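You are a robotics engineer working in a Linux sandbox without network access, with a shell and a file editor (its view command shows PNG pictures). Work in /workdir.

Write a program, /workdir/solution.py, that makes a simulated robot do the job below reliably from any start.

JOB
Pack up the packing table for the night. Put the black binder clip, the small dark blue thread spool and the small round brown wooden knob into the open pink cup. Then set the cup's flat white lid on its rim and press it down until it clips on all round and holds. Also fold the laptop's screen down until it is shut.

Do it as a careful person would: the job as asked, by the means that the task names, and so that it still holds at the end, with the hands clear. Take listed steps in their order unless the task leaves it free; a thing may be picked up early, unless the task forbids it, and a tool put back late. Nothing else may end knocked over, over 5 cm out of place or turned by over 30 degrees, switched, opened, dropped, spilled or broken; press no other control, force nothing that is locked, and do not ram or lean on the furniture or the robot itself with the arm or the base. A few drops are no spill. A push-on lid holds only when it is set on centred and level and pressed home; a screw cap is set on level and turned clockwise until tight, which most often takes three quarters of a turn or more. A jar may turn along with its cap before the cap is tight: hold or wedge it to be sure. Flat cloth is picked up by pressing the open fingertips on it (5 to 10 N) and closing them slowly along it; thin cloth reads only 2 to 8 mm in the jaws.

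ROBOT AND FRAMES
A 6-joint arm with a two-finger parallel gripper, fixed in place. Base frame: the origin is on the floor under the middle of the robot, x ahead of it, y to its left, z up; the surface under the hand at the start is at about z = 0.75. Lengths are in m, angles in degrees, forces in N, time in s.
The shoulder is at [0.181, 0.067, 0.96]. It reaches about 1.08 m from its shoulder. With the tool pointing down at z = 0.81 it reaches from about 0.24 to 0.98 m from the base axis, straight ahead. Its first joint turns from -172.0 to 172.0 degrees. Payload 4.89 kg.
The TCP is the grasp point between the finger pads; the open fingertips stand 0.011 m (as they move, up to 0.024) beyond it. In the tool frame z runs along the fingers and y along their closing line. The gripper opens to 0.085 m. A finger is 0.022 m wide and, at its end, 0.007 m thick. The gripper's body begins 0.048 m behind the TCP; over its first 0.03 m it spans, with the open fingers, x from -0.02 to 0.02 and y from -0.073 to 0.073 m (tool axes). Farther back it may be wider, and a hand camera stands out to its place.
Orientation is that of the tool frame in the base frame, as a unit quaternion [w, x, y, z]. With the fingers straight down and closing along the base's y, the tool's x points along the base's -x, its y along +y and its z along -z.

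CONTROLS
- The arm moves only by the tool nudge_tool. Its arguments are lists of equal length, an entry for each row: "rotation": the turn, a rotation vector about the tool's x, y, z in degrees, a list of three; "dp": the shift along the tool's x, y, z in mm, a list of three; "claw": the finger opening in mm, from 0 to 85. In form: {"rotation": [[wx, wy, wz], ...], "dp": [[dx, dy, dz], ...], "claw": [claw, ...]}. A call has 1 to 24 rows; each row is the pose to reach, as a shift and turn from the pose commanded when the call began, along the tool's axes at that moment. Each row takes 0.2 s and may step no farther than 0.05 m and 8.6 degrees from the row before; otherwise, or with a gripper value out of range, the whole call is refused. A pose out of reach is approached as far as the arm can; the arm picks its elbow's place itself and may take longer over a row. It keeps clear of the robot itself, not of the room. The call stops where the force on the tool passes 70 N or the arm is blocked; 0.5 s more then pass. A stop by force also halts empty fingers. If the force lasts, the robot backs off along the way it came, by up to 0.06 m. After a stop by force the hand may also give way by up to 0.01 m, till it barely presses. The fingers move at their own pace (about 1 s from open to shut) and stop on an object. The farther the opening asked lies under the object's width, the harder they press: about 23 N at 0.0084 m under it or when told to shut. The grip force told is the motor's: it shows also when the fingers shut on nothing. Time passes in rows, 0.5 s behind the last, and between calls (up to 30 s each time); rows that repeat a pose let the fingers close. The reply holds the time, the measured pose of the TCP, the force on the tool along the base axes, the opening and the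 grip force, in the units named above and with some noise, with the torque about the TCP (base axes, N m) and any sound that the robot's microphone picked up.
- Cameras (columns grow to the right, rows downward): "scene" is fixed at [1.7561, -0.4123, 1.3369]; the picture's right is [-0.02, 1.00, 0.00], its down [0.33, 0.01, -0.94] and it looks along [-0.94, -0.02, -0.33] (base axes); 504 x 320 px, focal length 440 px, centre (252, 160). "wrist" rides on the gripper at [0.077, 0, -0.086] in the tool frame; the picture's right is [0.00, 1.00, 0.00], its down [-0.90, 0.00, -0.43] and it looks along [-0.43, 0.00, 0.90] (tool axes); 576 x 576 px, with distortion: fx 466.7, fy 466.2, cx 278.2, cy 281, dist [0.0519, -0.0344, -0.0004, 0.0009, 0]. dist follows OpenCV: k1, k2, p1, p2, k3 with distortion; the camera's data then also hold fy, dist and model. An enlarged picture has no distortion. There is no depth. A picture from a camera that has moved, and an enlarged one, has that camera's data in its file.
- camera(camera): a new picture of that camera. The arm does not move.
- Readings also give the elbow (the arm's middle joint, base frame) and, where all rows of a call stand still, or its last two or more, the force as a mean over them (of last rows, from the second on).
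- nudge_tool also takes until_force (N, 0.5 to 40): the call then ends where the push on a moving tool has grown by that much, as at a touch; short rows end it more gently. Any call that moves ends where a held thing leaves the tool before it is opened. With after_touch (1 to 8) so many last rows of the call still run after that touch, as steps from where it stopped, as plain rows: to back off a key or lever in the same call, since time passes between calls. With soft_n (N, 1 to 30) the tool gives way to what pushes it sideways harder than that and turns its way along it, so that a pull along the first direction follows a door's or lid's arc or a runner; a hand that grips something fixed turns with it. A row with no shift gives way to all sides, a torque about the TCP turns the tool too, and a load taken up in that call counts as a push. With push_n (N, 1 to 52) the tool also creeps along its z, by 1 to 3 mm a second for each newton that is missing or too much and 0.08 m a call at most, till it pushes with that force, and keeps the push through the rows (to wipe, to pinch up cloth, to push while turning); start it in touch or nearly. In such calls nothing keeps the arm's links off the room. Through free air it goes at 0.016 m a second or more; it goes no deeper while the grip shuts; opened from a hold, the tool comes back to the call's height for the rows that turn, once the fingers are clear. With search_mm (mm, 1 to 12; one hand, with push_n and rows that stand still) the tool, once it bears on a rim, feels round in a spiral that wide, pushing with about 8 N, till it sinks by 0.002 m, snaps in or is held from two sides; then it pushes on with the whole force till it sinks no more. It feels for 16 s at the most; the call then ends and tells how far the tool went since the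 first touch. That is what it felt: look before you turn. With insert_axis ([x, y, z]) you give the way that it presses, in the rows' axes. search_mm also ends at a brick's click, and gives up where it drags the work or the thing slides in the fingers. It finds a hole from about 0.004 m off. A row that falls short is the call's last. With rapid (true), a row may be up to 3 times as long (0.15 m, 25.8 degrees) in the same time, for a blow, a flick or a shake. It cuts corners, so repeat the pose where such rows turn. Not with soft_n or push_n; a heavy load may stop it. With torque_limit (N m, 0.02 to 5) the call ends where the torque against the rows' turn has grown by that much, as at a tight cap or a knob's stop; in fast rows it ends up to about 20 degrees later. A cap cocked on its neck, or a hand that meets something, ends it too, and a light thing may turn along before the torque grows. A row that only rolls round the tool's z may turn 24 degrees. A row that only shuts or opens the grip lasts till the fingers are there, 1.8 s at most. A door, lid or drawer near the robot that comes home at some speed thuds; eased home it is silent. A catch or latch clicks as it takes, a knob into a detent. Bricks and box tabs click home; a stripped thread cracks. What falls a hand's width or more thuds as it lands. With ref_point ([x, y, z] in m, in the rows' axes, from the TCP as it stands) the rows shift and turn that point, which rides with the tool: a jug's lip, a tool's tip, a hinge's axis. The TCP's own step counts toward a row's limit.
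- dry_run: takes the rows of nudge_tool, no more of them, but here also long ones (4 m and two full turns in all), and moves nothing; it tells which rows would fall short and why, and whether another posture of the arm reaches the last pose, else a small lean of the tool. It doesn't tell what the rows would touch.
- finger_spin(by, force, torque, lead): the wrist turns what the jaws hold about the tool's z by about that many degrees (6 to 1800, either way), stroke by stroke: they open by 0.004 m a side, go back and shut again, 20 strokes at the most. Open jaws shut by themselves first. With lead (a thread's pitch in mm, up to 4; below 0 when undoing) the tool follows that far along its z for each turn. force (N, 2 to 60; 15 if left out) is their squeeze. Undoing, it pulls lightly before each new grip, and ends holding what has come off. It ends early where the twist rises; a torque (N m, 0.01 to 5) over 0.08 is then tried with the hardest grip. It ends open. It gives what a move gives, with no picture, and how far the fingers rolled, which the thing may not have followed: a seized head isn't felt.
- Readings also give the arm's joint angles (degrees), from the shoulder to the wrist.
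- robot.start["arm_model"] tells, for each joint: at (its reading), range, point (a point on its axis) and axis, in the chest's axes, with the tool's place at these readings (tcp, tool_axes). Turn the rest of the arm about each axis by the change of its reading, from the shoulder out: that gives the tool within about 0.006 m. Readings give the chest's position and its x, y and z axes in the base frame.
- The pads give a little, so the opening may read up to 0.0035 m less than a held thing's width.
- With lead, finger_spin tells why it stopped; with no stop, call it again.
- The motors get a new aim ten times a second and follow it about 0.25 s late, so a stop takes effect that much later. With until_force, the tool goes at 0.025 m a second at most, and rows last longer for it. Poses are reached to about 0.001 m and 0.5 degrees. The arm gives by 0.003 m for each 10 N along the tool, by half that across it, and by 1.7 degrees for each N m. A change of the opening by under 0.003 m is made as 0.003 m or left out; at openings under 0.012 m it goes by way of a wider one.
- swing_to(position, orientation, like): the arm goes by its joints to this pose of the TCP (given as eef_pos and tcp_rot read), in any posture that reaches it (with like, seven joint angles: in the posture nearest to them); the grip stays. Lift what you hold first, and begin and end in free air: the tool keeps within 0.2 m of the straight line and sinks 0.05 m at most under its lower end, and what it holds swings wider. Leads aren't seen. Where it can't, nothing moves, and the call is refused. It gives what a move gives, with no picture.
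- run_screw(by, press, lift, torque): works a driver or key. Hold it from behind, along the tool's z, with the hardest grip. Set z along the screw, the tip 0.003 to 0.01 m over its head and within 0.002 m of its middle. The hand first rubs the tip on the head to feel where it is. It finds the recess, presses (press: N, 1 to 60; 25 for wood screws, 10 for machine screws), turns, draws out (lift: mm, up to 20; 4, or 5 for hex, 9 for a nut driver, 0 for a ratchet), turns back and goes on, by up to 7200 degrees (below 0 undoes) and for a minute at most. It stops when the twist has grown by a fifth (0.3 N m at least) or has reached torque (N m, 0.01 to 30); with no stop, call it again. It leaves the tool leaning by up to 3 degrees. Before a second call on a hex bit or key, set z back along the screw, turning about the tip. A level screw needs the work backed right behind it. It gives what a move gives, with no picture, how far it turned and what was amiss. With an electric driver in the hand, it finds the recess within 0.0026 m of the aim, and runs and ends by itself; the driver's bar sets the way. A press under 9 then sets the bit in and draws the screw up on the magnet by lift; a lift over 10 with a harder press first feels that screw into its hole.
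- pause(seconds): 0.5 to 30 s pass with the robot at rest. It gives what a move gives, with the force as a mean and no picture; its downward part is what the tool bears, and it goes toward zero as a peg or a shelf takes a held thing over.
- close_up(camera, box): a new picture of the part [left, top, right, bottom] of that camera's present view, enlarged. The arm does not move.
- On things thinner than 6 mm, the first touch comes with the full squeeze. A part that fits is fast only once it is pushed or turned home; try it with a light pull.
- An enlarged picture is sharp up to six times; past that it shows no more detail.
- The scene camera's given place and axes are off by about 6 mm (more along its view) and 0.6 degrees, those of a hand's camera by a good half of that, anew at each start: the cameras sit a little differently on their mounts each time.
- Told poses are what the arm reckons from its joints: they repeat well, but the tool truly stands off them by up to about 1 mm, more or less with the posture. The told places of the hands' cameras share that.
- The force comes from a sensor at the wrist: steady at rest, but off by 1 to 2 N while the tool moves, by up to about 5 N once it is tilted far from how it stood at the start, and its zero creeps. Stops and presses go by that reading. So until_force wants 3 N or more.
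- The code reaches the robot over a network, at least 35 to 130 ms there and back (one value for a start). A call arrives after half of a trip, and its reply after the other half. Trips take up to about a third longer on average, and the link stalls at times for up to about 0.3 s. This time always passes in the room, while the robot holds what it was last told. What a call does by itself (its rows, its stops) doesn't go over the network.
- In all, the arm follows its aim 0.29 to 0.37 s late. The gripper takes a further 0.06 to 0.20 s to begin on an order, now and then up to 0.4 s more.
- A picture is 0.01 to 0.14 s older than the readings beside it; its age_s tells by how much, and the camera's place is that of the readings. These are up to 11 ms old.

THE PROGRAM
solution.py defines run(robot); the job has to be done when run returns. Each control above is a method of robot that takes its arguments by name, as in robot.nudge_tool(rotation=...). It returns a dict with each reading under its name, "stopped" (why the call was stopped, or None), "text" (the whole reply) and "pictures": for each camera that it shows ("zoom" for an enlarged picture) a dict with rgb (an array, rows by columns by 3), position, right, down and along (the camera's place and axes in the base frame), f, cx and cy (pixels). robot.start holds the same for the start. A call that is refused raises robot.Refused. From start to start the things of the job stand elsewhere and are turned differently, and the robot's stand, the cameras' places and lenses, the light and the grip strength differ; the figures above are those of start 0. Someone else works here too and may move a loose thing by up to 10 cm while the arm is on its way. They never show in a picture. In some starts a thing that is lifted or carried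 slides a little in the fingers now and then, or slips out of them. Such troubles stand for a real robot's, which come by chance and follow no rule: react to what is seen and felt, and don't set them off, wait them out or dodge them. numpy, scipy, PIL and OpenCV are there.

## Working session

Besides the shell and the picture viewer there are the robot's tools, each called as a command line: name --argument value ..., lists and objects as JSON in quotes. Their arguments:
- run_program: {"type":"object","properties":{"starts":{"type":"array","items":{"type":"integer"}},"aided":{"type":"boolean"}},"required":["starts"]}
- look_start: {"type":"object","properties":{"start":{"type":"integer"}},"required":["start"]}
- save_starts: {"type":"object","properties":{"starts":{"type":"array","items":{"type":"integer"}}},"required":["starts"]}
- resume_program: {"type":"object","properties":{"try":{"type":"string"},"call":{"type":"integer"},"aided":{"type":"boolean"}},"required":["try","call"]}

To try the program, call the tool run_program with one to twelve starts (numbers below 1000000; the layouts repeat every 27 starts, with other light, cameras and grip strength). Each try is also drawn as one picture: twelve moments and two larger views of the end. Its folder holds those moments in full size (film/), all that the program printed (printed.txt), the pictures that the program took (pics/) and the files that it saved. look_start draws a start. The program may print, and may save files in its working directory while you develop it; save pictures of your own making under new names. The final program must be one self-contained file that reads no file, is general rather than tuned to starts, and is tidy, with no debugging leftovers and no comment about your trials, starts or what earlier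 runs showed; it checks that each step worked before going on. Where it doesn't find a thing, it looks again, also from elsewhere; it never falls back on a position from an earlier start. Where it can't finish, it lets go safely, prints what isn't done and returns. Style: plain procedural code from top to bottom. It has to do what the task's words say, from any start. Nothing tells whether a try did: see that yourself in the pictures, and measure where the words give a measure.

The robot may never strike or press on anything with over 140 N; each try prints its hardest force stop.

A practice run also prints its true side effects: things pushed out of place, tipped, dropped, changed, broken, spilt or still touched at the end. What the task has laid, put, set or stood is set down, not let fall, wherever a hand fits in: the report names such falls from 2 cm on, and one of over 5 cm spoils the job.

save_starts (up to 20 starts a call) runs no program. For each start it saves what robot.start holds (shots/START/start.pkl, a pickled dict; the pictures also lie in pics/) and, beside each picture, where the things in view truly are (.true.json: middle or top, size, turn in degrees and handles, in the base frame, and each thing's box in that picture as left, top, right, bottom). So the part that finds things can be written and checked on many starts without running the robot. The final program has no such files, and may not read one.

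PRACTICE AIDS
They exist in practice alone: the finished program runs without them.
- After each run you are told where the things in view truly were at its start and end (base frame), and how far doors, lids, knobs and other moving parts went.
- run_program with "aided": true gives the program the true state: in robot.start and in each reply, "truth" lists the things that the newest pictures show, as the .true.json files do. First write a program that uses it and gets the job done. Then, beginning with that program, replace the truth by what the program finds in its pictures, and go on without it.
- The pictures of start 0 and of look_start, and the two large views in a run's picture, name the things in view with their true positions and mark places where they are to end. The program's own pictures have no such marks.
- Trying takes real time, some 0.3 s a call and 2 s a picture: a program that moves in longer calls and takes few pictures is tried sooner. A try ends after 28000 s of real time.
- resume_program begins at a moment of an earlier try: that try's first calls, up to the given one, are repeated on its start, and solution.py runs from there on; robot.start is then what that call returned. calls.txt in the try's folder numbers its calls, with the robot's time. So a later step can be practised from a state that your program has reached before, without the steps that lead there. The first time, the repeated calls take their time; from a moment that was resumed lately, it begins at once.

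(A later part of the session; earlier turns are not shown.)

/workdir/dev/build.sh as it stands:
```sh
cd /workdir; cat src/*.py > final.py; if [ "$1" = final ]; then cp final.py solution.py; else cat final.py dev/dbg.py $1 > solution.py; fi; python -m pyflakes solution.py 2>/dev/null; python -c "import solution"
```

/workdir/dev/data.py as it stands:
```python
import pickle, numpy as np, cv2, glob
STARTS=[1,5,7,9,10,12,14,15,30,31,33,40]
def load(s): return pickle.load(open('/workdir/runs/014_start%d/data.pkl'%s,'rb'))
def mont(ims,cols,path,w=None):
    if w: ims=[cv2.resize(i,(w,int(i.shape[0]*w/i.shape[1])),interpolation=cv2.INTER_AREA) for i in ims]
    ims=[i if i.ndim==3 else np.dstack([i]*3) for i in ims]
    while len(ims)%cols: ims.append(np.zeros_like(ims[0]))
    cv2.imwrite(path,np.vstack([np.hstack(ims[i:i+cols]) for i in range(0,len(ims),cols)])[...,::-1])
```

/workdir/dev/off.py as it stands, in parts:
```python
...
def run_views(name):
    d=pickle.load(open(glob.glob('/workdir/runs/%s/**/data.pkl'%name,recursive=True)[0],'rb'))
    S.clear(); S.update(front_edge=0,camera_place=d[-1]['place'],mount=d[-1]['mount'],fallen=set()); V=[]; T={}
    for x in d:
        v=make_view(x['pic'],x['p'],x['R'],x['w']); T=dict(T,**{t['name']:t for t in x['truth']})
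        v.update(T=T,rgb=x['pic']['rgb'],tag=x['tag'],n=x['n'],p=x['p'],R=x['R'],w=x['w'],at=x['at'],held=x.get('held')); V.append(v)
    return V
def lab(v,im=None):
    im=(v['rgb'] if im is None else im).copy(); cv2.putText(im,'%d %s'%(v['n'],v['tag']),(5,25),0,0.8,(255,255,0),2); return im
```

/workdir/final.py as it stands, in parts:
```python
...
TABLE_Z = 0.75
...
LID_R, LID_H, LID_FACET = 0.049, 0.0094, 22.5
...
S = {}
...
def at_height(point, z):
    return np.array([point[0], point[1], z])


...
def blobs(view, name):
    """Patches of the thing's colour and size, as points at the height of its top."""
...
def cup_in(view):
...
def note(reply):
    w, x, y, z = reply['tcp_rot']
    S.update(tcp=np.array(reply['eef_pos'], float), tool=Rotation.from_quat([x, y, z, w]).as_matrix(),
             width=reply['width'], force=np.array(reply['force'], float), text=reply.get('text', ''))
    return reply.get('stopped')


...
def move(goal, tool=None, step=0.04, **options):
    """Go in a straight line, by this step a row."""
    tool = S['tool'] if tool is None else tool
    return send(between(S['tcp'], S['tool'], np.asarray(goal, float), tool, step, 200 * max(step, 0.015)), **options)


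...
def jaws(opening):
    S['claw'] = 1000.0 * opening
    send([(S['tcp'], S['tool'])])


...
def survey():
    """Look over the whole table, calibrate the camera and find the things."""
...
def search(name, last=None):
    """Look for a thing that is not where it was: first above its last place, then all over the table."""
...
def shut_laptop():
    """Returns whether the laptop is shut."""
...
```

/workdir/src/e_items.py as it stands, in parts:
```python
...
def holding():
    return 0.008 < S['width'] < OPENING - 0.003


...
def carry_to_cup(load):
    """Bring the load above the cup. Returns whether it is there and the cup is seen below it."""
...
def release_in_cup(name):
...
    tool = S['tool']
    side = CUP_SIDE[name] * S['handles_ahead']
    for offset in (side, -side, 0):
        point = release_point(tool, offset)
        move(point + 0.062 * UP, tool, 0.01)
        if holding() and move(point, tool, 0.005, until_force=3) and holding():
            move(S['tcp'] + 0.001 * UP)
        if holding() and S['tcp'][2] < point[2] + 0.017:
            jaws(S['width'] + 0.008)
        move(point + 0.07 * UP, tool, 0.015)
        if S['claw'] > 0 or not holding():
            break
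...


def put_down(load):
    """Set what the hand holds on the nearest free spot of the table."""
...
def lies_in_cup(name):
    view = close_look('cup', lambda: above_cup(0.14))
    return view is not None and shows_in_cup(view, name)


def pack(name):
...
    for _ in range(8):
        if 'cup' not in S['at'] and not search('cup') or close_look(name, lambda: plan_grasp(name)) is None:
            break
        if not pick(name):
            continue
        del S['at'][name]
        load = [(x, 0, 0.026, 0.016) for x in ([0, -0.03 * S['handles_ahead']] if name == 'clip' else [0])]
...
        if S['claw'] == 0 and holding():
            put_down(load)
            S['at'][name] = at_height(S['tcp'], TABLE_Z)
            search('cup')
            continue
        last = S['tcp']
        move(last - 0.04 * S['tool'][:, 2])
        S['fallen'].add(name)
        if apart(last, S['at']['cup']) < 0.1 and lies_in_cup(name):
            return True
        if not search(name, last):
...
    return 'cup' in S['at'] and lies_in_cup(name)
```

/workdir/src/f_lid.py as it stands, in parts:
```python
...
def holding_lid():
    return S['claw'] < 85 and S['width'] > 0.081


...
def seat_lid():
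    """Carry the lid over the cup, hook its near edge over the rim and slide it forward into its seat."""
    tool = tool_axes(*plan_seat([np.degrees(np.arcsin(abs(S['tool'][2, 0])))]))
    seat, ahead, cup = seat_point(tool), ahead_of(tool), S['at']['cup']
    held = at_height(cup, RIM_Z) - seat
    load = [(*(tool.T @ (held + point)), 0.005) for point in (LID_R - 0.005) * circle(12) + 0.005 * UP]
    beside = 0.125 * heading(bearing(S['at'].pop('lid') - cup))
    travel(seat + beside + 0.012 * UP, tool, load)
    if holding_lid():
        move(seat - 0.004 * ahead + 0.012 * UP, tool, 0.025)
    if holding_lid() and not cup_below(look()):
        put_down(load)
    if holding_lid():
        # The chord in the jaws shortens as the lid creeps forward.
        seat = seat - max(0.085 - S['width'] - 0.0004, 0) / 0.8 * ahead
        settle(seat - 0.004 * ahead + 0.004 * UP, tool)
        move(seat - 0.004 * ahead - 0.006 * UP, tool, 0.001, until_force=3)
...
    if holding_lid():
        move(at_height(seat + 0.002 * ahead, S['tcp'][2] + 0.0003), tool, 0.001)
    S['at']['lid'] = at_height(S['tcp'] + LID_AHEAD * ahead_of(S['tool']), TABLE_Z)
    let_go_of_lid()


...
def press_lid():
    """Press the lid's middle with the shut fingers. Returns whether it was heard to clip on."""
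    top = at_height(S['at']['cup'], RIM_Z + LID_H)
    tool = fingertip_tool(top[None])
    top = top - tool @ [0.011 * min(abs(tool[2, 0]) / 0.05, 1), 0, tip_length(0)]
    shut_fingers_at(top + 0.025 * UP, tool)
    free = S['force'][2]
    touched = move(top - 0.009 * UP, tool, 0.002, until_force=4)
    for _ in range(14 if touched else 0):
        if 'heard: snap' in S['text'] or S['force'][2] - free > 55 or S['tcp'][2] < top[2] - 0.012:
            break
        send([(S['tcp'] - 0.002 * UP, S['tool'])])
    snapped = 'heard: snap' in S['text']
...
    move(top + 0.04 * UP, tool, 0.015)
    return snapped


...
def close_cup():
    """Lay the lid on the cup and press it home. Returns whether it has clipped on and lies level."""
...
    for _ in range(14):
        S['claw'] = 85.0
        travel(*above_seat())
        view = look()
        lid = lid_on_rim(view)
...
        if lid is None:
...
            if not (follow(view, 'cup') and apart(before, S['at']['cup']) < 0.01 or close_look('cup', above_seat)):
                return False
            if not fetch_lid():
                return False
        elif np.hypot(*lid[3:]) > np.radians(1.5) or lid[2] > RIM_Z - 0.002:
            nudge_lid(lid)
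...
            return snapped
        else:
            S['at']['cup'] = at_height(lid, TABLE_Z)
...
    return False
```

run_program --starts '[1,13,39]' --aided true

```text
start 1: the program ran to its end; ended at 102 s after 49 calls; force stops 0; side effects: none; picture: runs/019_start1/film.png
truly, at the start (base frame, m): binder clip middle [0.504, -0.077, 0.758], turned -174.0 degrees; dessert cup middle [0.532, -0.802, 0.785], turned 97.0 degrees; thread spool middle [0.476, -0.469, 0.765], turned -106.0 degrees; drawer knob middle [0.324, -0.892, 0.762], turned 29.0 degrees; laptop lid middle [0.557, -0.487, 0.853], turned to 128.0 degrees (shut 0.0, open 135.0)
truly, at the end (base frame, m): binder clip middle [0.504, -0.077, 0.758], turned -174.0 degrees; dessert cup middle [0.532, -0.802, 0.785], turned 97.0 degrees; thread spool middle [0.476, -0.469, 0.765], turned -106.0 degrees; drawer knob middle [0.324, -0.892, 0.762], turned 29.0 degrees; laptop lid middle [0.729, -0.448, 0.768], turned to -0.0 degrees (shut 0.0, open 135.0); laptop middle [0.727, -0.448, 0.757], turned 103.0 degrees; tag punch lever middle [0.879, -0.12, 0.886], turned to -0.0 degrees (shut 0.0, open 48.0); swing tag middle [0.65, -0.19, 0.75], turned -85.0 degrees; tag punch middle [0.885, -0.12, 0.779], turned -90.0 degrees; swing tag middle [0.65, -0.128, 0.75], turned -91.0 degrees; paper cup middle [0.86, -0.78, 0.798], turned -180.0 degrees; swing tag middle [0.65, -0.066, 0.75], turned -92.0 degrees; crumpled tissue middle [0.672, -0.785, 0.77], turned -160.0 degrees
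truly, parts that move: laptop lid turns from 0 (shut) to 135 (open) degrees: 128 at the start, -0 to 128 on the way, -0 at the end; snap press lever turns from 0 (shut) to 55 (open) degrees: -0 at the start, -0 to -0 on the way, -0 at the end; tag punch lever turns from 0 (shut) to 48 (open) degrees: -0 at the start, -0 to -0 on the way, -0 at the end; snap press ram slides from 0 (shut) to 60 (open) mm: -0 at the start, -0 to -0 on the way, -0 at the end
found clip:14 spool:1 knob:1 cup:1 lid:1 True
[  0.62516181  -0.47211525  12.16649741 127.73532084] 128.0 [0, 0, 0] 0.21
   F [-2, -1, 0] 0.0112;   F [-6, -1, 5] 0.0164;   F [-4, 0, 4] 0.0152;   F [-2, -2, 5] 0.0152;   F [-1, -2, 2] 0.0148;   F [2, -3, 5] 0.0152;   F [5, 0, 6] 0.0137;   F [4, -1, 3] 0.006;  42 swing_screen True [-78, -1, -12] w 0.0449
swung 53.659115358008236 51.9 [-3, 0, 0] 0.22
pushed True -0.0 [-3, 0, 0] 0.22
True
t 101.8 cpu 9 calls 46 pics 9

start 13: the program ran to its end; ended at 98 s after 48 calls; force stops 0; side effects: none; picture: runs/019_start13/film.png
truly, at the start (base frame, m): binder clip middle [0.52, -0.014, 0.758], turned -137.0 degrees; dessert cup middle [0.548, -0.83, 0.785], turned -63.0 degrees; thread spool middle [0.56, -0.178, 0.765], turned 123.0 degrees; drawer knob middle [0.392, -0.805, 0.762], turned 9.0 degrees; laptop lid middle [0.607, -0.437, 0.853], turned to 128.0 degrees (shut 0.0, open 135.0); swing tag middle [0.7, -0.14, 0.75], turned -85.0 degrees; swing tag middle [0.7, -0.078, 0.75], turned -91.0 degrees
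truly, at the end (base frame, m): binder clip middle [0.52, -0.014, 0.758], turned -137.0 degrees; dessert cup middle [0.548, -0.83, 0.785], turned -63.0 degrees; thread spool middle [0.56, -0.178, 0.765], turned 123.0 degrees; drawer knob middle [0.392, -0.805, 0.762], turned 9.0 degrees; laptop lid middle [0.779, -0.403, 0.768], turned to -0.0 degrees (shut 0.0, open 135.0); laptop middle [0.777, -0.403, 0.757], turned 102.0 degrees; tag punch lever middle [0.929, -0.07, 0.886], turned to -0.0 degrees (shut 0.0, open 48.0); swing tag middle [0.7, -0.14, 0.75], turned -85.0 degrees; tag punch middle [0.935, -0.07, 0.779], turned -90.0 degrees; swing tag middle [0.7, -0.078, 0.75], turned -91.0 degrees; paper cup middle [0.91, -0.73, 0.798], turned 180.0 degrees; swing tag middle [0.7, -0.016, 0.75], turned -92.0 degrees; crumpled tissue middle [0.722, -0.735, 0.77], turned -160.0 degrees
truly, parts that move: laptop lid turns from 0 (shut) to 135 (open) degrees: 128 at the start, -0 to 128 on the way, -0 at the end; tag punch lever turns from 0 (shut) to 48 (open) degrees: -0 at the start, -0 to -0 on the way, -0 at the end
found clip:14 spool:2 knob:3 cup:3 lid:3 True
[  0.67391049  -0.42282991  11.45240921 127.66964115] 128.0 [0, 0, 0] 0.21
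   F [2, 0, -2] 0.0096;   F [-4, 0, 10] 0.0149;   F [-1, 0, 9] 0.0144;   F [0, 3, 6] 0.0136;   F [0, 2, -2] 0.0136;   F [2, 0, -2] 0.0124;   F [1, -1, 5] 0.0076;   F [7, -6, 6] 0.006;  41 swing_screen True [-79, 1, -10] w 0.0448
swung 55.62638684161156 54.8 [-4, -3, 0] 0.20
pushed True -0.0 [-3, -2, 0] 0.20
True
t 97.4 cpu 9 calls 45 pics 9

start 39: the program ran to its end; ended at 100 s after 49 calls; force stops 0; side effects: none; picture: runs/019_start39/film.png
truly, at the start (base frame, m): binder clip middle [0.411, -0.094, 0.758], turned 87.0 degrees; dessert cup middle [0.396, -0.89, 0.785], turned -147.0 degrees; thread spool middle [0.533, -0.146, 0.765], turned -115.0 degrees; drawer knob middle [0.276, -0.951, 0.762], turned -123.0 degrees; laptop lid middle [0.507, -0.487, 0.853], turned to 128.0 degrees (shut 0.0, open 135.0)
truly, at the end (base frame, m): binder clip middle [0.411, -0.094, 0.758], turned 87.0 degrees; dessert cup middle [0.396, -0.89, 0.785], turned -147.0 degrees; thread spool middle [0.533, -0.146, 0.765], turned -115.0 degrees; drawer knob middle [0.276, -0.951, 0.762], turned -123.0 degrees; laptop lid middle [0.678, -0.449, 0.768], turned to -0.0 degrees (shut 0.0, open 135.0); laptop middle [0.676, -0.449, 0.757], turned 103.0 degrees; tag punch lever middle [0.829, -0.12, 0.886], turned to -0.0 degrees (shut 0.0, open 48.0); swing tag middle [0.6, -0.19, 0.75], turned -85.0 degrees; tag punch middle [0.835, -0.12, 0.779], turned -90.0 degrees; swing tag middle [0.6, -0.128, 0.75], turned -91.0 degrees; paper cup middle [0.81, -0.78, 0.798], turned -180.0 degrees; swing tag middle [0.6, -0.066, 0.75], turned -92.0 degrees; crumpled tissue middle [0.622, -0.785, 0.77], turned -160.0 degrees
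truly, parts that move: laptop lid turns from 0 (shut) to 135 (open) degrees: 128 at the start, -0 to 128 on the way, -0 at the end; snap press lever turns from 0 (shut) to 55 (open) degrees: -0 at the start, -0 to -0 on the way, -0 at the end; badge press lever turns from 0 (shut) to 55 (open) degrees: -0 at the start, -0 to -0 on the way, -0 at the end; tag punch lever turns from 0 (shut) to 48 (open) degrees: -0 at the start, -0 to -0 on the way, -0 at the end; snap press ram slides from 0 (shut) to 60 (open) mm: -0 at the start, -0 to -0 on the way, -0 at the end
found clip:15 spool:0 knob:2 cup:1 lid:0 True
[  0.57352909  -0.47219464  11.98938394 127.13246677] 128.0 [0, 0, 0] 0.21
   F [0, 1, -3] 0.0127;   F [-5, 1, 2] 0.016;   F [-5, 1, 8] 0.0152;   F [-2, -1, 9] 0.0152;   F [-1, -2, 4] 0.0148;   F [1, -2, 7] 0.0152;   F [3, -2, 6] 0.0148;   F [2, 2, -2] 0.006;  42 swing_screen True [-78, 0, -12] w 0.0449
swung 53.067711721364276 51.2 [-3, -1, 0] 0.22
pushed True -0.0 [-3, -1, 0] 0.22
True
t 99.7 cpu 9 calls 46 pics 9
```

```bash
cd /workdir && cat > src/z_run.py <<'E'
# ------------------------------------------------------------------ the job

def clear_hand():
    """Set down whatever the fingers still hold and lift them clear."""
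    if holding_lid() or S['claw'] == 0 and S['width'] > 0.02:
        put_down([(0, 0, 0.026, 0.016)])
    jaws(max(S['claw'] / 1000, 0.045))
    move(at_height(S['tcp'], max(S['tcp'][2], TABLE_Z + 0.2)))


def run(robot):
    S.clear()
    S.update(robot=robot, claw=85.0, mount=np.zeros(8), at={}, fallen=set(), laptop=None,
             room=np.ones((1, 1)), handles_ahead=1, facet=LID_FACET / 2)
    note(robot.start)
    S['camera_place'] = S['tool'].T @ (np.array(robot.start['pictures']['wrist']['position']) - S['tcp'])
    done = dict.fromkeys(('clip in the cup', 'spool in the cup', 'knob in the cup', 'lid on', 'laptop shut'), False)
    try:
        survey()
        for name in ('clip', 'spool', 'knob'):
            done[name + ' in the cup'] = pack(name)
        if sum(done.values()) == 3:
            done['lid on'] = close_cup()
        done['laptop shut'] = shut_laptop()
    except robot.Refused as refusal:
        print('The robot refused a move:', refusal)
    try:
        clear_hand()
    except robot.Refused as refusal:
        print('The hand could not be taken clear:', refusal)
    left = [step for step in done if not done[step]]
    print('Not done: ' + ', '.join(left) if left else 'The table is packed up.')
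E
python - <<'E'
p='/workdir/src/f_lid.py'; s=open(p).read()
s=s.replace('''    snapped = False
    for _ in range(14):
        S['claw'] = 85.0
''','''    snapped, presses = False, 0
    for _ in range(14):
        S['claw'] = 85.0
''')
s=s.replace('''            before, snapped = S['at']['cup'], False
''','''            before, snapped, presses = S['at']['cup'], False, 0
''')
s=s.replace('''        elif snapped:
            return True
        else:
            S['at']['cup'] = at_height(lid, TABLE_Z)
            snapped = press_lid()
''','''        elif snapped or presses == 3:
            return snapped
        else:
            S['at']['cup'] = at_height(lid, TABLE_Z)
            snapped, presses = press_lid(), presses + 1
''')
s=s.replace("        print('lid', lid)\n","        print('lid', lid if lid is None else np.round(np.append(1000 * (lid[:3] - S['at']['cup']), np.degrees(lid[3:])), 1))\n")
s=s.replace("print('sunk', seat[2] - S['tcp'][2])","print('sunk %.4f' % (seat[2] - S['tcp'][2]))")
s=s.replace("print('pressed', S['tcp'][2] - top[2], S['force'][2] - free)","print('pressed %.4f %.0f' % (S['tcp'][2] - top[2], S['force'][2] - free))")
open(p,'w').write(s)
p='/workdir/src/e_items.py'; s=open(p).read()
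s=s.replace('''    """Lower what the hand holds into the cup and let go of it where it lies well under the rim."""
''','''    """Lower what the hand holds into the cup. Returns whether it was let go of well under the rim."""
''')
s=s.replace('''        if S['claw'] > 0 or not holding():
            return

''','''        if S['claw'] > 0 or not holding():
            break
    return S['claw'] > 0

''')
s=s.replace('''    """Put the thing into the cup. Returns whether it is seen there."""''','''    """Put the thing into the cup. Returns whether it is there."""''')
s=s.replace('''        if carry_to_cup(load):
            release_in_cup(name)
''','''        released = carry_to_cup(load) and release_in_cup(name)
''')
s=s.replace('''        if not search(name, last):
            break
    return''','''        if not search(name, last):
            # It may lie hidden under the others.
            return released or 'cup' in S['at'] and lies_in_cup(name)
    return''')
open(p,'w').write(s)
E
sh dev/build.sh
```

```text
(no output)
```

run_program --starts '[1,12,4,29,32,35]' --aided true

```text
start 1: the program ran to its end; ended at 321 s after 183 calls; force stops 0; side effects: none; picture: runs/020_start1/film.png
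truly, at the start (base frame, m): binder clip middle [0.504, -0.077, 0.758], turned -174.0 degrees; dessert cup middle [0.532, -0.802, 0.785], turned 97.0 degrees; thread spool middle [0.476, -0.469, 0.765], turned -106.0 degrees; drawer knob middle [0.324, -0.892, 0.762], turned 29.0 degrees; laptop lid middle [0.557, -0.487, 0.853], turned to 128.0 degrees (shut 0.0, open 135.0)
truly, at the end (base frame, m): dessert cup middle [0.534, -0.804, 0.785], turned 98.0 degrees; laptop lid middle [0.728, -0.449, 0.768], turned to -0.0 degrees (shut 0.0, open 135.0); laptop middle [0.726, -0.449, 0.757], turned 103.0 degrees; tag punch lever middle [0.879, -0.12, 0.886], turned to -0.0 degrees (shut 0.0, open 48.0); swing tag middle [0.65, -0.19, 0.75], turned -85.0 degrees; tag punch middle [0.885, -0.12, 0.779], turned -90.0 degrees; swing tag middle [0.65, -0.128, 0.75], turned -91.0 degrees; paper cup middle [0.86, -0.78, 0.798], turned -180.0 degrees; swing tag middle [0.65, -0.066, 0.75], turned -92.0 degrees; crumpled tissue middle [0.672, -0.785, 0.77], turned -160.0 degrees
truly, parts that move: laptop lid turns from 0 (shut) to 135 (open) degrees: 128 at the start, -0 to 128 on the way, -0 at the end; snap press lever turns from 0 (shut) to 55 (open) degrees: -0 at the start, -0 to -0 on the way, -0 at the end; snap press ram slides from 0 (shut) to 60 (open) mm: -0 at the start, -0 to -0 on the way, -0 at the end; tag punch lever turns from 0 (shut) to 48 (open) degrees: -0 at the start, -0 to -0 on the way, -0 at the end; badge die tray slides from 0 (shut) to 80 (open) mm: 0 at the start, 0 to 0 on the way, 0 at the end
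found clip:15 spool:1 knob:1 cup:1 lid:0 True
  31 pick clip True [-84, 0, 0] w 0.032
  39 release_in_cup clip True [-60, 14, 0] w 0.0408
  50 pick spool True [-15, 30, 0] w 0.0268
  57 release_in_cup spool True [-59, 14, 0] w 0.0348
  68 pick knob True [-75, 10, 0] w 0.0272
  75 release_in_cup knob True [-60, 14, 0] w 0.0356
lid None
  95 pick_lid False [-57, 8, 0] w 0.0852
  108 pick_lid False [-56, 8, 0] w 0.0852
  121 pick_lid False [-49, 8, 0] w 0.0852
  132 pick_lid True [-86, 8, 0] w 0.0852
sunk 0.0034
lid [ 2.  -1.3 66.1  0.3  0. ]
  ! 155 press_lid  ['heard: snap'] [0.5379, -0.8095, 0.8481] w 0.0
pressed -0.0058 15
  156 press_lid True [-60, 8, 0] w 0.0
lid [-0.2  0.2 64.7  0.2  0.1]
  177 swing_screen True [-78, 0, -12] w 0.0449
The table is packed up.
t 320.6 cpu 18 calls 183 pics 26

start 12: the program ran to its end; ended at 516 s after 283 calls; force stops 0; side effects: none; picture: runs/020_start12/film.png
truly, at the start (base frame, m): binder clip middle [0.411, -0.094, 0.758], turned 87.0 degrees; dessert cup middle [0.396, -0.89, 0.785], turned -148.0 degrees; thread spool middle [0.533, -0.146, 0.765], turned -115.0 degrees; drawer knob middle [0.276, -0.951, 0.762], turned -123.0 degrees; laptop lid middle [0.507, -0.487, 0.853], turned to 128.0 degrees (shut 0.0, open 135.0); snap press lever middle [0.751, 0.07, 1.1], turned to -0.0 degrees (shut 0.0, open 55.0); swing tag middle [0.6, -0.19, 0.75], turned -85.0 degrees; tag punch lever middle [0.829, -0.12, 0.886], turned to -0.0 degrees (shut 0.0, open 48.0); swing tag middle [0.6, -0.128, 0.75], turned -91.0 degrees; swing tag middle [0.6, -0.066, 0.75], turned -92.0 degrees; snap press ram middle [0.78, 0.07, 0.888], slid to -0.0 (shut 0.0, open 0.06); snap stud middle [0.613,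 0.043, 0.755], turned 180.0 degrees; snap stud middle [0.647, 0.043, 0.755], turned 180.0 degrees
truly, at the end (base frame, m): dessert cup middle [0.396, -0.89, 0.785], turned -147.0 degrees; drawer knob middle [0.333, -0.608, 0.762], turned 165.0 degrees; laptop lid middle [0.673, -0.451, 0.768], turned to -0.0 degrees (shut 0.0, open 135.0); laptop middle [0.671, -0.452, 0.757], turned 103.0 degrees; tag punch lever middle [0.829, -0.12, 0.886], turned to -0.0 degrees (shut 0.0, open 48.0); swing tag middle [0.6, -0.19, 0.75], turned -85.0 degrees; tag punch middle [0.835, -0.12, 0.779], turned -90.0 degrees; swing tag middle [0.6, -0.128, 0.75], turned -91.0 degrees; paper cup middle [0.81, -0.78, 0.798], turned 180.0 degrees; swing tag middle [0.6, -0.066, 0.75], turned -92.0 degrees; crumpled tissue middle [0.622, -0.785, 0.77], turned -160.0 degrees
truly, parts that move: laptop lid turns from 0 (shut) to 135 (open) degrees: 128 at the start, -0 to 128 on the way, -0 at the end; snap press lever turns from 0 (shut) to 55 (open) degrees: -0 at the start, -0 to -0 on the way, -0 at the end; tag punch lever turns from 0 (shut) to 48 (open) degrees: -0 at the start, -0 to -0 on the way, -0 at the end; snap press ram slides from 0 (shut) to 60 (open) mm: -0 at the start, -0 to -0 on the way, -0 at the end; badge press lever turns from 0 (shut) to 55 (open) degrees: -0 at the start, -0 to -0 on the way, -0 at the end; badge die tray slides from 0 (shut) to 80 (open) mm: 0 at the start, 0 to 0 on the way, 0 at the end
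found clip:16 spool:1 knob:1 cup:0 lid:1 True
  31 pick clip True [-4, 0, 0] w 0.0324
  ! 33 carry_to_cup stopped in row 7: the held thing left th  [0.3827, -0.6789, 0.8434] w 0.0
  37 search clip True [-64, 0, 0] w 0.0852
  45 pick clip False [-52, 0, 0] w 0.0584
  55 pick clip True [-40, 40, 0] w 0.0324
  62 release_in_cup clip True [-69, 19, 0] w 0.0408
  74 pick spool True [-15, 0, 0] w 0.0264
  ! 75 carry_to_cup stopped in row 22: the held thing left t  [0.3528, -0.4883, 0.8303] w 0.0
  79 search spool True [-59, 0, 0] w 0.0848
  86 pick spool True [-30, 20, 0] w 0.0248
  94 release_in_cup spool True [-69, 18, 0] w 0.0328
  105 pick knob True [-75, 20, 0] w 0.0272
  115 put_down None [-69, 18, 0] w 0.0472
  118 search cup True [-69, 1, 0] w 0.0852
  125 pick knob True [-60, 0, 0] w 0.0268
  135 put_down None [-69, 18, 0] w 0.0472
  138 search cup True [-69, 1, 0] w 0.0852
  148 pick knob True [-60, 0, 0] w 0.0272
  158 put_down None [-69, 18, 0] w 0.0472
  161 search cup True [-69, 1, 0] w 0.0852
  171 pick knob True [-60, 0, 0] w 0.0268
  181 put_down None [-69, 18, 0] w 0.0468
  184 search cup True [-70, 1, 0] w 0.0852
  191 pick knob True [-60, 0, 0] w 0.0272
  201 put_down None [-69, 18, 0] w 0.0472
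  204 search cup True [-69, 1, 0] w 0.0852
  211 pick knob True [-60, 0, 0] w 0.0272
  ! 212 carry_to_cup stopped in row 6: the held thing left th  [0.3524, -0.6978, 0.8365] w 0.0
  216 search knob True [-67, 0, 0] w 0.0852
  223 pick knob True [-75, 0, 0] w 0.0276
  233 put_down None [-69, 18, 0] w 0.0468
  236 search cup True [-69, 1, 0] w 0.0852
  243 pick knob True [-60, 0, 0] w 0.0208
  253 put_down None [-69, 18, 0] w 0.0412
  256 search cup True [-69, 1, 0] w 0.0852
  277 swing_screen True [-78, 0, -12] w 0.0448
Not done: knob in the cup, lid on
t 515.9 cpu 35 calls 283 pics 54

start 4: the program ran to its end; ended at 608 s after 374 calls; force stops 0; side effects: none; picture: runs/020_start4/film.png
truly, at the start (base frame, m): binder clip middle [0.484, -0.171, 0.758], turned 46.0 degrees; dessert cup middle [0.557, -0.838, 0.785], turned 92.0 degrees; thread spool middle [0.367, -0.462, 0.765], turned -61.0 degrees; drawer knob middle [0.538, -0.715, 0.762], turned -150.0 degrees; laptop lid middle [0.557, -0.487, 0.853], turned to 128.0 degrees (shut 0.0, open 135.0)
truly, at the end (base frame, m): dessert cup middle [0.557, -0.838, 0.785], turned 92.0 degrees; drawer knob middle [0.404, -0.581, 0.762], turned -133.0 degrees; laptop lid middle [0.723, -0.45, 0.768], turned to -0.0 degrees (shut 0.0, open 135.0); laptop middle [0.721, -0.45, 0.757], turned 103.0 degrees; tag punch lever middle [0.879, -0.12, 0.886], turned to -0.0 degrees (shut 0.0, open 48.0); swing tag middle [0.65, -0.19, 0.75], turned -85.0 degrees; tag punch middle [0.885, -0.12, 0.779], turned -90.0 degrees; swing tag middle [0.65, -0.128, 0.75], turned -91.0 degrees; paper cup middle [0.86, -0.78, 0.798], turned 180.0 degrees; swing tag middle [0.65, -0.066, 0.75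], turned -92.0 degrees; crumpled tissue middle [0.672, -0.785, 0.77], turned -160.0 degrees
truly, parts that move: laptop lid turns from 0 (shut) to 135 (open) degrees: 128 at the start, -0 to 128 on the way, -0 at the end; snap press lever turns from 0 (shut) to 55 (open) degrees: -0 at the start, -0 to -0 on the way, -0 at the end; tag punch lever turns from 0 (shut) to 48 (open) degrees: -0 at the start, -0 to -0 on the way, -0 at the end; snap press ram slides from 0 (shut) to 60 (open) mm: -0 at the start, -0 to -0 on the way, -0 at the end
e on the tool   [0.551, -0.8309, 0.8413] w 0.0269
  154 release_in_cup knob False [-45, 24, 0] w 0.0269
  158 put_down None [-45, 24, 0] w 0.0471
  161 search cup True [-57, 3, 0] w 0.0851
  171 pick knob True [-60, 0, 0] w 0.0269
  ! 176 release_in_cup stopped in row 9: the force on the tool   [0.5509, -0.8307, 0.8405] w 0.0265
  ! 180 release_in_cup stopped in row 11: the force on the tool  [0.5588, -0.8383, 0.8291] w 0.0265
  ! 184 release_in_cup stopped in row 8: the force on the tool   [0.5512, -0.8303, 0.8404] w 0.0265
  186 release_in_cup knob False [-44, 24, 0] w 0.0265
  190 put_down None [-44, 24, 0] w 0.046
  193 search cup True [-57, 3, 0] w 0.0851
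  204 pick knob False [-60, 0, 0] w 0.058
  214 pick knob True [-60, 0, 0] w 0.0271
  ! 219 release_in_cup stopped in row 9: the force on the tool   [0.5502, -0.8314, 0.8405] w 0.0271
  ! 223 release_in_cup stopped in row 11: the force on the tool  [0.5586, -0.839, 0.8288] w 0.0271
  ! 227 release_in_cup stopped in row 8: the force on the tool   [0.5507, -0.8312, 0.8405] w 0.0271
  229 release_in_cup knob False [-45, 24, 0] w 0.0271
  233 put_down None [-45, 24, 0] w 0.0471
  236 search cup True [-57, 4, 0] w 0.0851
  246 pick knob True [-60, 0, 0] w 0.0271
  268 put_down None [-45, 24, 0] w 0.0471
  271 search cup True [-57, 4, 0] w 0.0851
  281 pick knob True [-60, 0, 0] w 0.0269
  ! 286 release_in_cup stopped in row 9: the force on the tool   [0.5502, -0.8315, 0.8403] w 0.0271
  ! 290 release_in_cup stopped in row 11: the force on the tool  [0.5579, -0.8385, 0.8294] w 0.0271
  ! 294 release_in_cup stopped in row 9: the force on the tool   [0.5494, -0.8308, 0.84] w 0.0271
  296 release_in_cup knob False [-44, 24, 0] w 0.0271
  300 put_down None [-44, 24, 0] w 0.0467
  303 search cup True [-57, 4, 0] w 0.0849
  313 pick knob True [-60, 0, 0] w 0.0265
  ! 330 release_in_cup stopped in row 9: the force on the tool   [0.5503, -0.8305, 0.8399] w 0.0269
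  ! 334 release_in_cup stopped in row 11: the force on the tool  [0.5587, -0.8387, 0.829] w 0.0265
  ! 338 release_in_cup stopped in row 9: the force on the tool   [0.5513, -0.8307, 0.8402] w 0.0269
  340 release_in_cup knob False [-44, 24, 0] w 0.0269
  344 put_down None [-44, 24, 0] w 0.0467
  347 search cup True [-57, 4, 0] w 0.0849
  368 swing_screen True [-79, 0, -12] w 0.0449
  ! 371 push_screen stopped in row 19: the force on the tool ['heard: thud'] [0.7893, -0.4069, 0.7974] w 0.0
Not done: knob in the cup, lid on
t 607.7 cpu 39 calls 374 pics 65

start 29: the program ran to its end; ended at 424 s after 232 calls; force stops 0; side effects: none; picture: runs/020_start29/film.png
truly, at the start (base frame, m): binder clip middle [0.416, -0.094, 0.758], turned 0.0 degrees; dessert cup middle [0.475, -0.823, 0.785], turned 38.0 degrees; thread spool middle [0.355, -0.22, 0.765], turned -24.0 degrees; drawer knob middle [0.378, -0.859, 0.762], turned 25.0 degrees; laptop lid middle [0.557, -0.437, 0.853], turned to 128.0 degrees (shut 0.0, open 135.0)
truly, at the end (base frame, m): dessert cup middle [0.476, -0.824, 0.785], turned 39.0 degrees; laptop lid middle [0.733, -0.398, 0.768], turned to -0.0 degrees (shut 0.0, open 135.0); laptop middle [0.731, -0.398, 0.757], turned 102.0 degrees; tag punch lever middle [0.879, -0.07, 0.886], turned to -0.0 degrees (shut 0.0, open 48.0); swing tag middle [0.65, -0.14, 0.75], turned -85.0 degrees; tag punch middle [0.885, -0.07, 0.779], turned -90.0 degrees; swing tag middle [0.65, -0.078, 0.75], turned -91.0 degrees; paper cup middle [0.86, -0.73, 0.798], turned -180.0 degrees; swing tag middle [0.65, -0.016, 0.75], turned -92.0 degrees; crumpled tissue middle [0.672, -0.735, 0.77], turned -160.0 degrees
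truly, parts that move: laptop lid turns from 0 (shut) to 135 (open) degrees: 128 at the start, -0 to 128 on the way, -0 at the end; snap press lever turns from 0 (shut) to 55 (open) degrees: -0 at the start, -0 to -0 on the way, -0 at the end; tag punch lever turns from 0 (shut) to 48 (open) degrees: -0 at the start, -0 to -0 on the way, -0 at the end; snap press ram slides from 0 (shut) to 60 (open) mm: -0 at the start, -0 to -0 on the way, -0 at the end
found clip:19 spool:1 knob:0 cup:1 lid:1 True
  31 pick clip True [-92, 0, 0] w 0.0324
  ! 37 release_in_cup stopped in row 5: the force on the tool   [0.4705, -0.8129, 0.854] w 0.0321
  ! 41 release_in_cup stopped in row 5: the force on the tool   [0.4765, -0.8261, 0.8559] w 0.0321
  ! 45 release_in_cup stopped in row 6: the force on the tool   [0.473, -0.8182, 0.8497] w 0.0321
  47 release_in_cup clip False [-63, 12, 0] w 0.0321
  51 put_down None [-63, 12, 0] w 0.0521
  54 search cup True [-63, 0, 0] w 0.0853
  61 pick clip True [-64, 0, 0] w 0.0321
  68 release_in_cup clip True [-64, 12, 1] w 0.04
  79 pick spool True [-30, 0, 0] w 0.0267
  87 release_in_cup spool True [-63, 12, 0] w 0.0348
  98 pick knob True [-30, 10, 0] w 0.0267
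  108 put_down None [-63, 12, 0] w 0.0467
  111 search cup True [-63, 0, 0] w 0.0853
  118 pick knob True [-60, 0, 0] w 0.0267
  128 put_down None [-63, 12, 0] w 0.0464
  131 search cup True [-63, 0, 0] w 0.0853
  138 pick knob True [-60, 0, 0] w 0.0273
  148 put_down None [-63, 12, 0] w 0.0475
  151 search cup True [-63, 0, 0] w 0.0853
  158 pick knob True [-60, 0, 0] w 0.0275
  165 release_in_cup knob True [-63, 12, 0] w 0.0359
lid None
  182 pick_lid True [-56, 8, 0] w 0.0853
sunk 0.0041
lid [ 1.5 -1.6 64.2 -0.1 -0. ]
  ! 204 press_lid  ['heard: snap'] [0.4794, -0.8307, 0.8471] w 0.0
pressed -0.0068 12
  205 press_lid True [-63, 8, 0] w 0.0
lid [-0.4  0.2 63.3 -0.1  0. ]
  226 swing_screen True [-77, -1, -12] w 0.0448
The table is packed up.
t 423.5 cpu 27 calls 232 pics 38

start 32: the program ran to its end; ended at 255 s after 154 calls; force stops 0; side effects: none; picture: runs/020_start32/film.png
truly, at the start (base frame, m): binder clip middle [0.586, -0.116, 0.758], turned 108.0 degrees; dessert cup middle [0.462, -0.759, 0.785], turned 164.0 degrees; thread spool middle [0.436, -0.421, 0.765], turned 84.0 degrees; drawer knob middle [0.352, -0.624, 0.762], turned 171.0 degrees; laptop lid middle [0.607, -0.387, 0.853], turned to 128.0 degrees (shut 0.0, open 135.0); tape packet middle [0.01, -0.8, 0.947], turned 172.0 degrees; vest box middle [0.01, -0.798, 0.897], turned -179.0 degrees
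truly, at the end (base frame, m): dessert cup middle [0.462, -0.76, 0.785], turned 163.0 degrees; laptop lid middle [0.781, -0.352, 0.768], turned to -0.0 degrees (shut 0.0, open 135.0); laptop middle [0.779, -0.353, 0.757], turned 102.0 degrees; tag punch lever middle [0.929, -0.02, 0.886], turned to -0.0 degrees (shut 0.0, open 48.0); swing tag middle [0.7, -0.09, 0.75], turned -85.0 degrees; tag punch middle [0.935, -0.02, 0.779], turned -90.0 degrees; swing tag middle [0.7, -0.028, 0.75], turned -91.0 degrees; paper cup middle [0.91, -0.68, 0.798], turned -180.0 degrees; crumpled tissue middle [0.722, -0.685, 0.77], turned -160.0 degrees
truly, parts that move: laptop lid turns from 0 (shut) to 135 (open) degrees: 128 at the start, -0 to 128 on the way, -0 at the end; tag punch lever turns from 0 (shut) to 48 (open) degrees: -0 at the start, -0 to -0 on the way, -0 at the end; snap press lever turns from 0 (shut) to 55 (open) degrees: -0 at the start, -0 to -0 on the way, -0 at the end
found clip:13 spool:1 knob:2 cup:3 lid:3 True
  31 pick clip True [16, 0, 0] w 0.0323
  39 release_in_cup clip True [-62, 0, 0] w 0.04
  50 pick spool True [-45, 0, 0] w 0.0268
  57 release_in_cup spool True [-62, 0, 0] w 0.0343
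  68 pick knob True [-60, 0, 0] w 0.0268
  75 release_in_cup knob True [-62, 0, 0] w 0.0352
lid None
  93 pick_lid True [-56, 8, 0] w 0.0851
sunk 0.0013
lid [ 0.3 -2.2 66.1  0.9 -3. ]
  114 nudge_lid None [-62, 0, 0] w 0.0
lid [ 1.1 -1.6 64.3  0.2  0.1]
  ! 126 press_lid  ['heard: snap'] [0.461, -0.7598, 0.8465] w 0.0
pressed -0.0061 17
  127 press_lid True [-62, 0, 0] w 0.0
lid [-0.3 -0.5 63.3  0.2  0.2]
  148 swing_screen True [-79, 0, -13] w 0.0449
  ! 151 push_screen stopped in row 21: the force on the tool ['heard: thud'] [0.8372, -0.3082, 0.7973] w 0.0
The table is packed up.
t 255.1 cpu 18 calls 154 pics 24

start 35: the program ran to its end; ended at 1691 s after 979 calls; force stops 0; side effects: none; picture: runs/020_start35/film.png
truly, at the start (base frame, m): binder clip middle [0.427, 0.085, 0.758], turned -22.0 degrees; dessert cup middle [0.495, -0.801, 0.785], turned -74.0 degrees; thread spool middle [0.543, -0.216, 0.765], turned 167.0 degrees; drawer knob middle [0.511, -0.682, 0.762], turned 99.0 degrees; laptop lid middle [0.557, -0.437, 0.853], turned to 128.0 degrees (shut 0.0, open 135.0); lid middle [0.42, -0.68, 0.755], turned 180.0 degrees
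truly, at the end (base frame, m): dessert cup middle [0.495, -0.801, 0.785], turned -74.0 degrees; drawer knob middle [0.38, -0.565, 0.763], turned -57.0 degrees; laptop lid middle [0.73, -0.399, 0.768], turned to -0.0 degrees (shut 0.0, open 135.0); laptop middle [0.728, -0.4, 0.757], turned 103.0 degrees; tag punch lever middle [0.879, -0.07, 0.886], turned to -0.0 degrees (shut 0.0, open 48.0); swing tag middle [0.65, -0.14, 0.75], turned -85.0 degrees; tag punch middle [0.885, -0.07, 0.779], turned -90.0 degrees; swing tag middle [0.65, -0.078, 0.75], turned -91.0 degrees; paper cup middle [0.86, -0.73, 0.798], turned -180.0 degrees; swing tag middle [0.65, -0.016, 0.75], turned -92.0 degrees; crumpled tissue middle [0.672, -0.735, 0.77], turned -160.0 degrees
truly, parts that move: laptop lid turns from 0 (shut) to 135 (open) degrees: 128 at the start, -0 to 128 on the way, -0 at the end; snap press lever turns from 0 (shut) to 55 (open) degrees: -0 at the start, -0 to -0 on the way, -0 at the end; snap press ram slides from 0 (shut) to 60 (open) mm: -0 at the start, -0 to -0 on the way, -0 at the end; tag punch lever turns from 0 (shut) to 48 (open) degrees: -0 at the start, -0 to -0 on the way, -0 at the end
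n row 24: the held thing left t  [0.4112, -0.5262, 0.8317] w 0.0
  327 search spool True [-56, 0, 0] w 0.0851
  334 pick spool True [15, 20, 0] w 0.0387
  344 put_down None [-62, 8, 0] w 0.0582
  347 search cup True [-61, 0, 0] w 0.0851
  354 pick spool True [-60, 0, 0] w 0.0378
  364 put_down None [-62, 8, 0] w 0.0506
  382 search cup True [-80, 0, 0] w 0.0851
  389 pick spool True [-61, 0, 0] w 0.0304
  399 put_down None [-62, 8, 0] w 0.0506
  411 search cup True [-46, 0, 0] w 0.0851
  418 pick spool True [-60, 0, 0] w 0.0301
  428 put_down None [-61, 8, 0] w 0.0506
  440 search cup True [-45, 0, 0] w 0.0851
  447 pick spool True [-60, 0, 0] w 0.0301
  454 release_in_cup spool True [-62, 8, 0] w 0.0384
  473 search cup True [-15, -8, 0] w 0.0851
  491 search cup True [-15, -8, 0] w 0.0851
  509 search cup True [-15, -8, 0] w 0.0851
  530 search cup True [-80, 0, 0] w 0.0851
  548 search cup True [-15, -8, 0] w 0.0851
  566 search cup True [-15, -8, 0] w 0.0851
  605 search spool False [-90, 0, 0] w 0.0851
  613 pick knob True [30, 0, 0] w 0.0269
  623 put_down None [-62, 8, 0] w 0.0464
  626 search cup True [-62, 0, 0] w 0.0851
  633 pick knob True [-60, 0, 0] w 0.0269
  643 put_down None [-62, 8, 0] w 0.0477
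  658 search cup True [-15, -8, 0] w 0.0851
  665 pick knob True [-60, 0, 0] w 0.0272
  675 put_down None [-62, 8, 0] w 0.0477
  693 search cup True [-80, 0, 0] w 0.0851
  700 pick knob True [-60, 0, 0] w 0.0275
  710 put_down None [-61, 8, 0] w 0.0461
  713 search cup True [-62, 0, 0] w 0.0851
  720 pick knob True [-60, 0, 0] w 0.0275
  ! 727 put_down stopped in row 14: the held thing left t  [0.3793, -0.5555, 0.8211] w 0.0
  730 put_down None [-62, 10, 0] w 0.0198
  748 search cup True [-80, 0, 0] w 0.0851
  758 pick knob True [-60, 0, 0] w 0.024
  768 put_down None [-62, 10, 0] w 0.0442
  786 search cup True [-80, 0, 0] w 0.0848
  793 pick knob True [-60, 0, 0] w 0.024
  803 put_down None [-61, 8, 0] w 0.0442
  821 search cup True [-80, 0, 0] w 0.0851
  828 pick knob True [-60, 0, 0] w 0.024
  838 put_down None [-62, 8, 0] w 0.0442
  853 search cup True [-15, -8, 0] w 0.0851
  871 search cup True [-15, -8, 0] w 0.0851
  889 search cup True [-15, -8, 0] w 0.0851
  907 search cup True [-15, -8, 0] w 0.0851
  928 search cup True [-80, 0, 0] w 0.0851
  949 search cup True [-80, 0, 0] w 0.0851
  955 search cup True [-62, 0, 0] w 0.0851
  973 swing_screen True [-78, 0, -12] w 0.0448
Not done: knob in the cup, lid on
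t 1691.3 cpu 141 calls 979 pics 267
```

```bash
cd /workdir/dev && cat > t21.py <<'E'
from off import *
ims=[]
for run,ns in (('020_start12',(108,111)),('020_start29',(101,104)),('020_start35',(337,340))):
    V=run_views(run)
    print(run,[(v['n'],v['tag']) for v in V if ns[0]-8<=v['n']<=ns[1]+8])
    for v in V:
        if ns[0]-2<=v['n']<=ns[1]+2 and v['tag']=='carry_to_cup':
            S['at']=v['at']; b=blobs(v,'cup'); print(v['n'],len(b),cup_in(v),v['at'].get('cup'))
            ims.append(lab(v))
mont(ims,3,'/tmp/m.png',400)
E
python t21.py; grep -n "" ../runs/020_start35/printed.txt | head -40; head -30 ../runs/020_start4/printed.txt
```

```text
020_start12 [(101, 'close_look'), (108, 'carry_to_cup'), (111, 'carry_to_cup'), (118, 'search')]
108 1 [] [ 0.4  -0.89  0.75]
111 1 [] [ 0.4  -0.89  0.75]
020_start29 [(94, 'close_look'), (101, 'carry_to_cup'), (104, 'carry_to_cup'), (111, 'search')]
101 1 [] [ 0.47 -0.82  0.75]
104 0 [] [ 0.47 -0.82  0.75]
020_start35 [(330, 'close_look'), (337, 'carry_to_cup'), (340, 'carry_to_cup'), (347, 'search')]
337 1 [] [ 0.49 -0.8   0.75]
340 1 [] [ 0.49 -0.8   0.75]
1:found clip:14 spool:0 knob:2 cup:1 lid:1 True
2:  33 pick clip False [68, 0, 0] w 0.0579
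3:  43 pick clip True [60, 0, 0] w 0.032
4:  54 put_down None [-61, 8, 0] w 0.0518
5:  57 search cup True [-62, 0, 0] w 0.0848
6:  64 pick clip True [-60, 0, 0] w 0.032
7:  74 put_down None [-62, 8, 1] w 0.0518
8:  86 search cup True [-45, 0, 0] w 0.0848
9:  93 pick clip True [-60, 0, 0] w 0.032
10:  ! 98 release_in_cup stopped in row 7: the force on the tool   [0.4971, -0.8042, 0.8446] w 0.032
11:  104 release_in_cup clip True [-61, 8, 0] w 0.04
12:  111 search cup True [-61, 0, 0] w 0.0851
13:  132 search cup True [-80, 0, 0] w 0.0851
14:  147 search cup True [-47, 0, 0] w 0.0851
15:  153 search cup True [-61, 0, 0] w 0.0851
16:  174 search cup True [-80, 0, 0] w 0.0851
17:  180 search cup True [-61, 0, 0] w 0.0851
18:  210 search clip True [70, 0, 0] w 0.0851
19:  228 search clip True [70, 0, 0] w 0.0851
20:  ! 233 pick stopped in row 5: the force on the tool   [0.5932, -0.309, 0.8382] w 0.0579
21:  236 pick clip False [-74, -10, -14] w 0.0579
22:  281 search clip True [-45, 0, 0] w 0.0851
23:  312 search cup True [-46, 0, 0] w 0.0851
24:  322 pick spool True [-60, 0, 0] w 0.0269
25:  ! 323 carry_to_cup stopped in row 24: the held thing left t  [0.4112, -0.5262, 0.8317] w 0.0
26:  327 search spool True [-56, 0, 0] w 0.0851
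27:  334 pick spool True [15, 20, 0] w 0.0387
28:  344 put_down None [-62, 8, 0] w 0.0582
29:  347 search cup True [-61, 0, 0] w 0.0851
30:  354 pick spool True [-60, 0, 0] w 0.0378
31:  364 put_down None [-62, 8, 0] w 0.0506
32:  382 search cup True [-80, 0, 0] w 0.0851
33:  389 pick spool True [-61, 0, 0] w 0.0304
34:  399 put_down None [-62, 8, 0] w 0.0506
35:  411 search cup True [-46, 0, 0] w 0.0851
36:  418 pick spool True [-60, 0, 0] w 0.0301
37:  428 put_down None [-61, 8, 0] w 0.0506
38:  440 search cup True [-45, 0, 0] w 0.0851
39:  447 pick spool True [-60, 0, 0] w 0.0301
40:  454 release_in_cup spool True [-62, 8, 0] w 0.0384
found clip:16 spool:0 knob:0 cup:1 lid:1 True
  31 pick clip True [-44, 0, 0] w 0.032
  ! 32 carry_to_cup stopped in row 19: the held thing left t  [0.3784, -0.46, 0.862] w 0.0
  36 search clip True [-55, 0, 0] w 0.0851
  43 pick clip True [-48, 0, 0] w 0.032
  51 release_in_cup clip True [-44, 24, 0] w 0.0407
  62 pick spool True [-60, 0, 0] w 0.0269
  81 release_in_cup spool True [-45, 24, 0] w 0.0357
  92 pick knob True [60, 10, 0] w 0.0271
  ! 109 release_in_cup stopped in row 9: the force on the tool   [0.5509, -0.8307, 0.838] w 0.0269
  ! 113 release_in_cup stopped in row 12: the force on the tool  [0.5589, -0.8389, 0.8259] w 0.0271
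  ! 117 release_in_cup stopped in row 9: the force on the tool   [0.5511, -0.8309, 0.8375] w 0.0269
  119 release_in_cup knob False [-45, 24, 0] w 0.0271
  123 put_down None [-45, 24, 0] w 0.0471
  126 search cup True [-57, 4, 0] w 0.0851
  133 pick knob True [-60, 0, 0] w 0.0269
  ! 144 release_in_cup stopped in row 9: the force on the tool   [0.5504, -0.8311, 0.8414] w 0.0269
  ! 148 release_in_cup stopped in row 11: the force on the tool  [0.5586, -0.8395, 0.8297] w 0.0269
  ! 152 release_in_cup stopped in row 8: the force on the tool   [0.551, -0.8309, 0.8413] w 0.0269
  154 release_in_cup knob False [-45, 24, 0] w 0.0269
  158 put_down None [-45, 24, 0] w 0.0471
  161 search cup True [-57, 3, 0] w 0.0851
  171 pick knob True [-60, 0, 0] w 0.0269
  ! 176 release_in_cup stopped in row 9: the force on the tool   [0.5509, -0.8307, 0.8405] w 0.0265
  ! 180 release_in_cup stopped in row 11: the force on the tool  [0.5588, -0.8383, 0.8291] w 0.0265
  ! 184 release_in_cup stopped in row 8: the force on the tool   [0.5512, -0.8303, 0.8404] w 0.0265
  186 release_in_cup knob False [-44, 24, 0] w 0.0265
  190 put_down None [-44, 24, 0] w 0.046
  193 search cup True [-57, 3, 0] w 0.0851
  204 pick knob False [-60, 0, 0] w 0.058
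```

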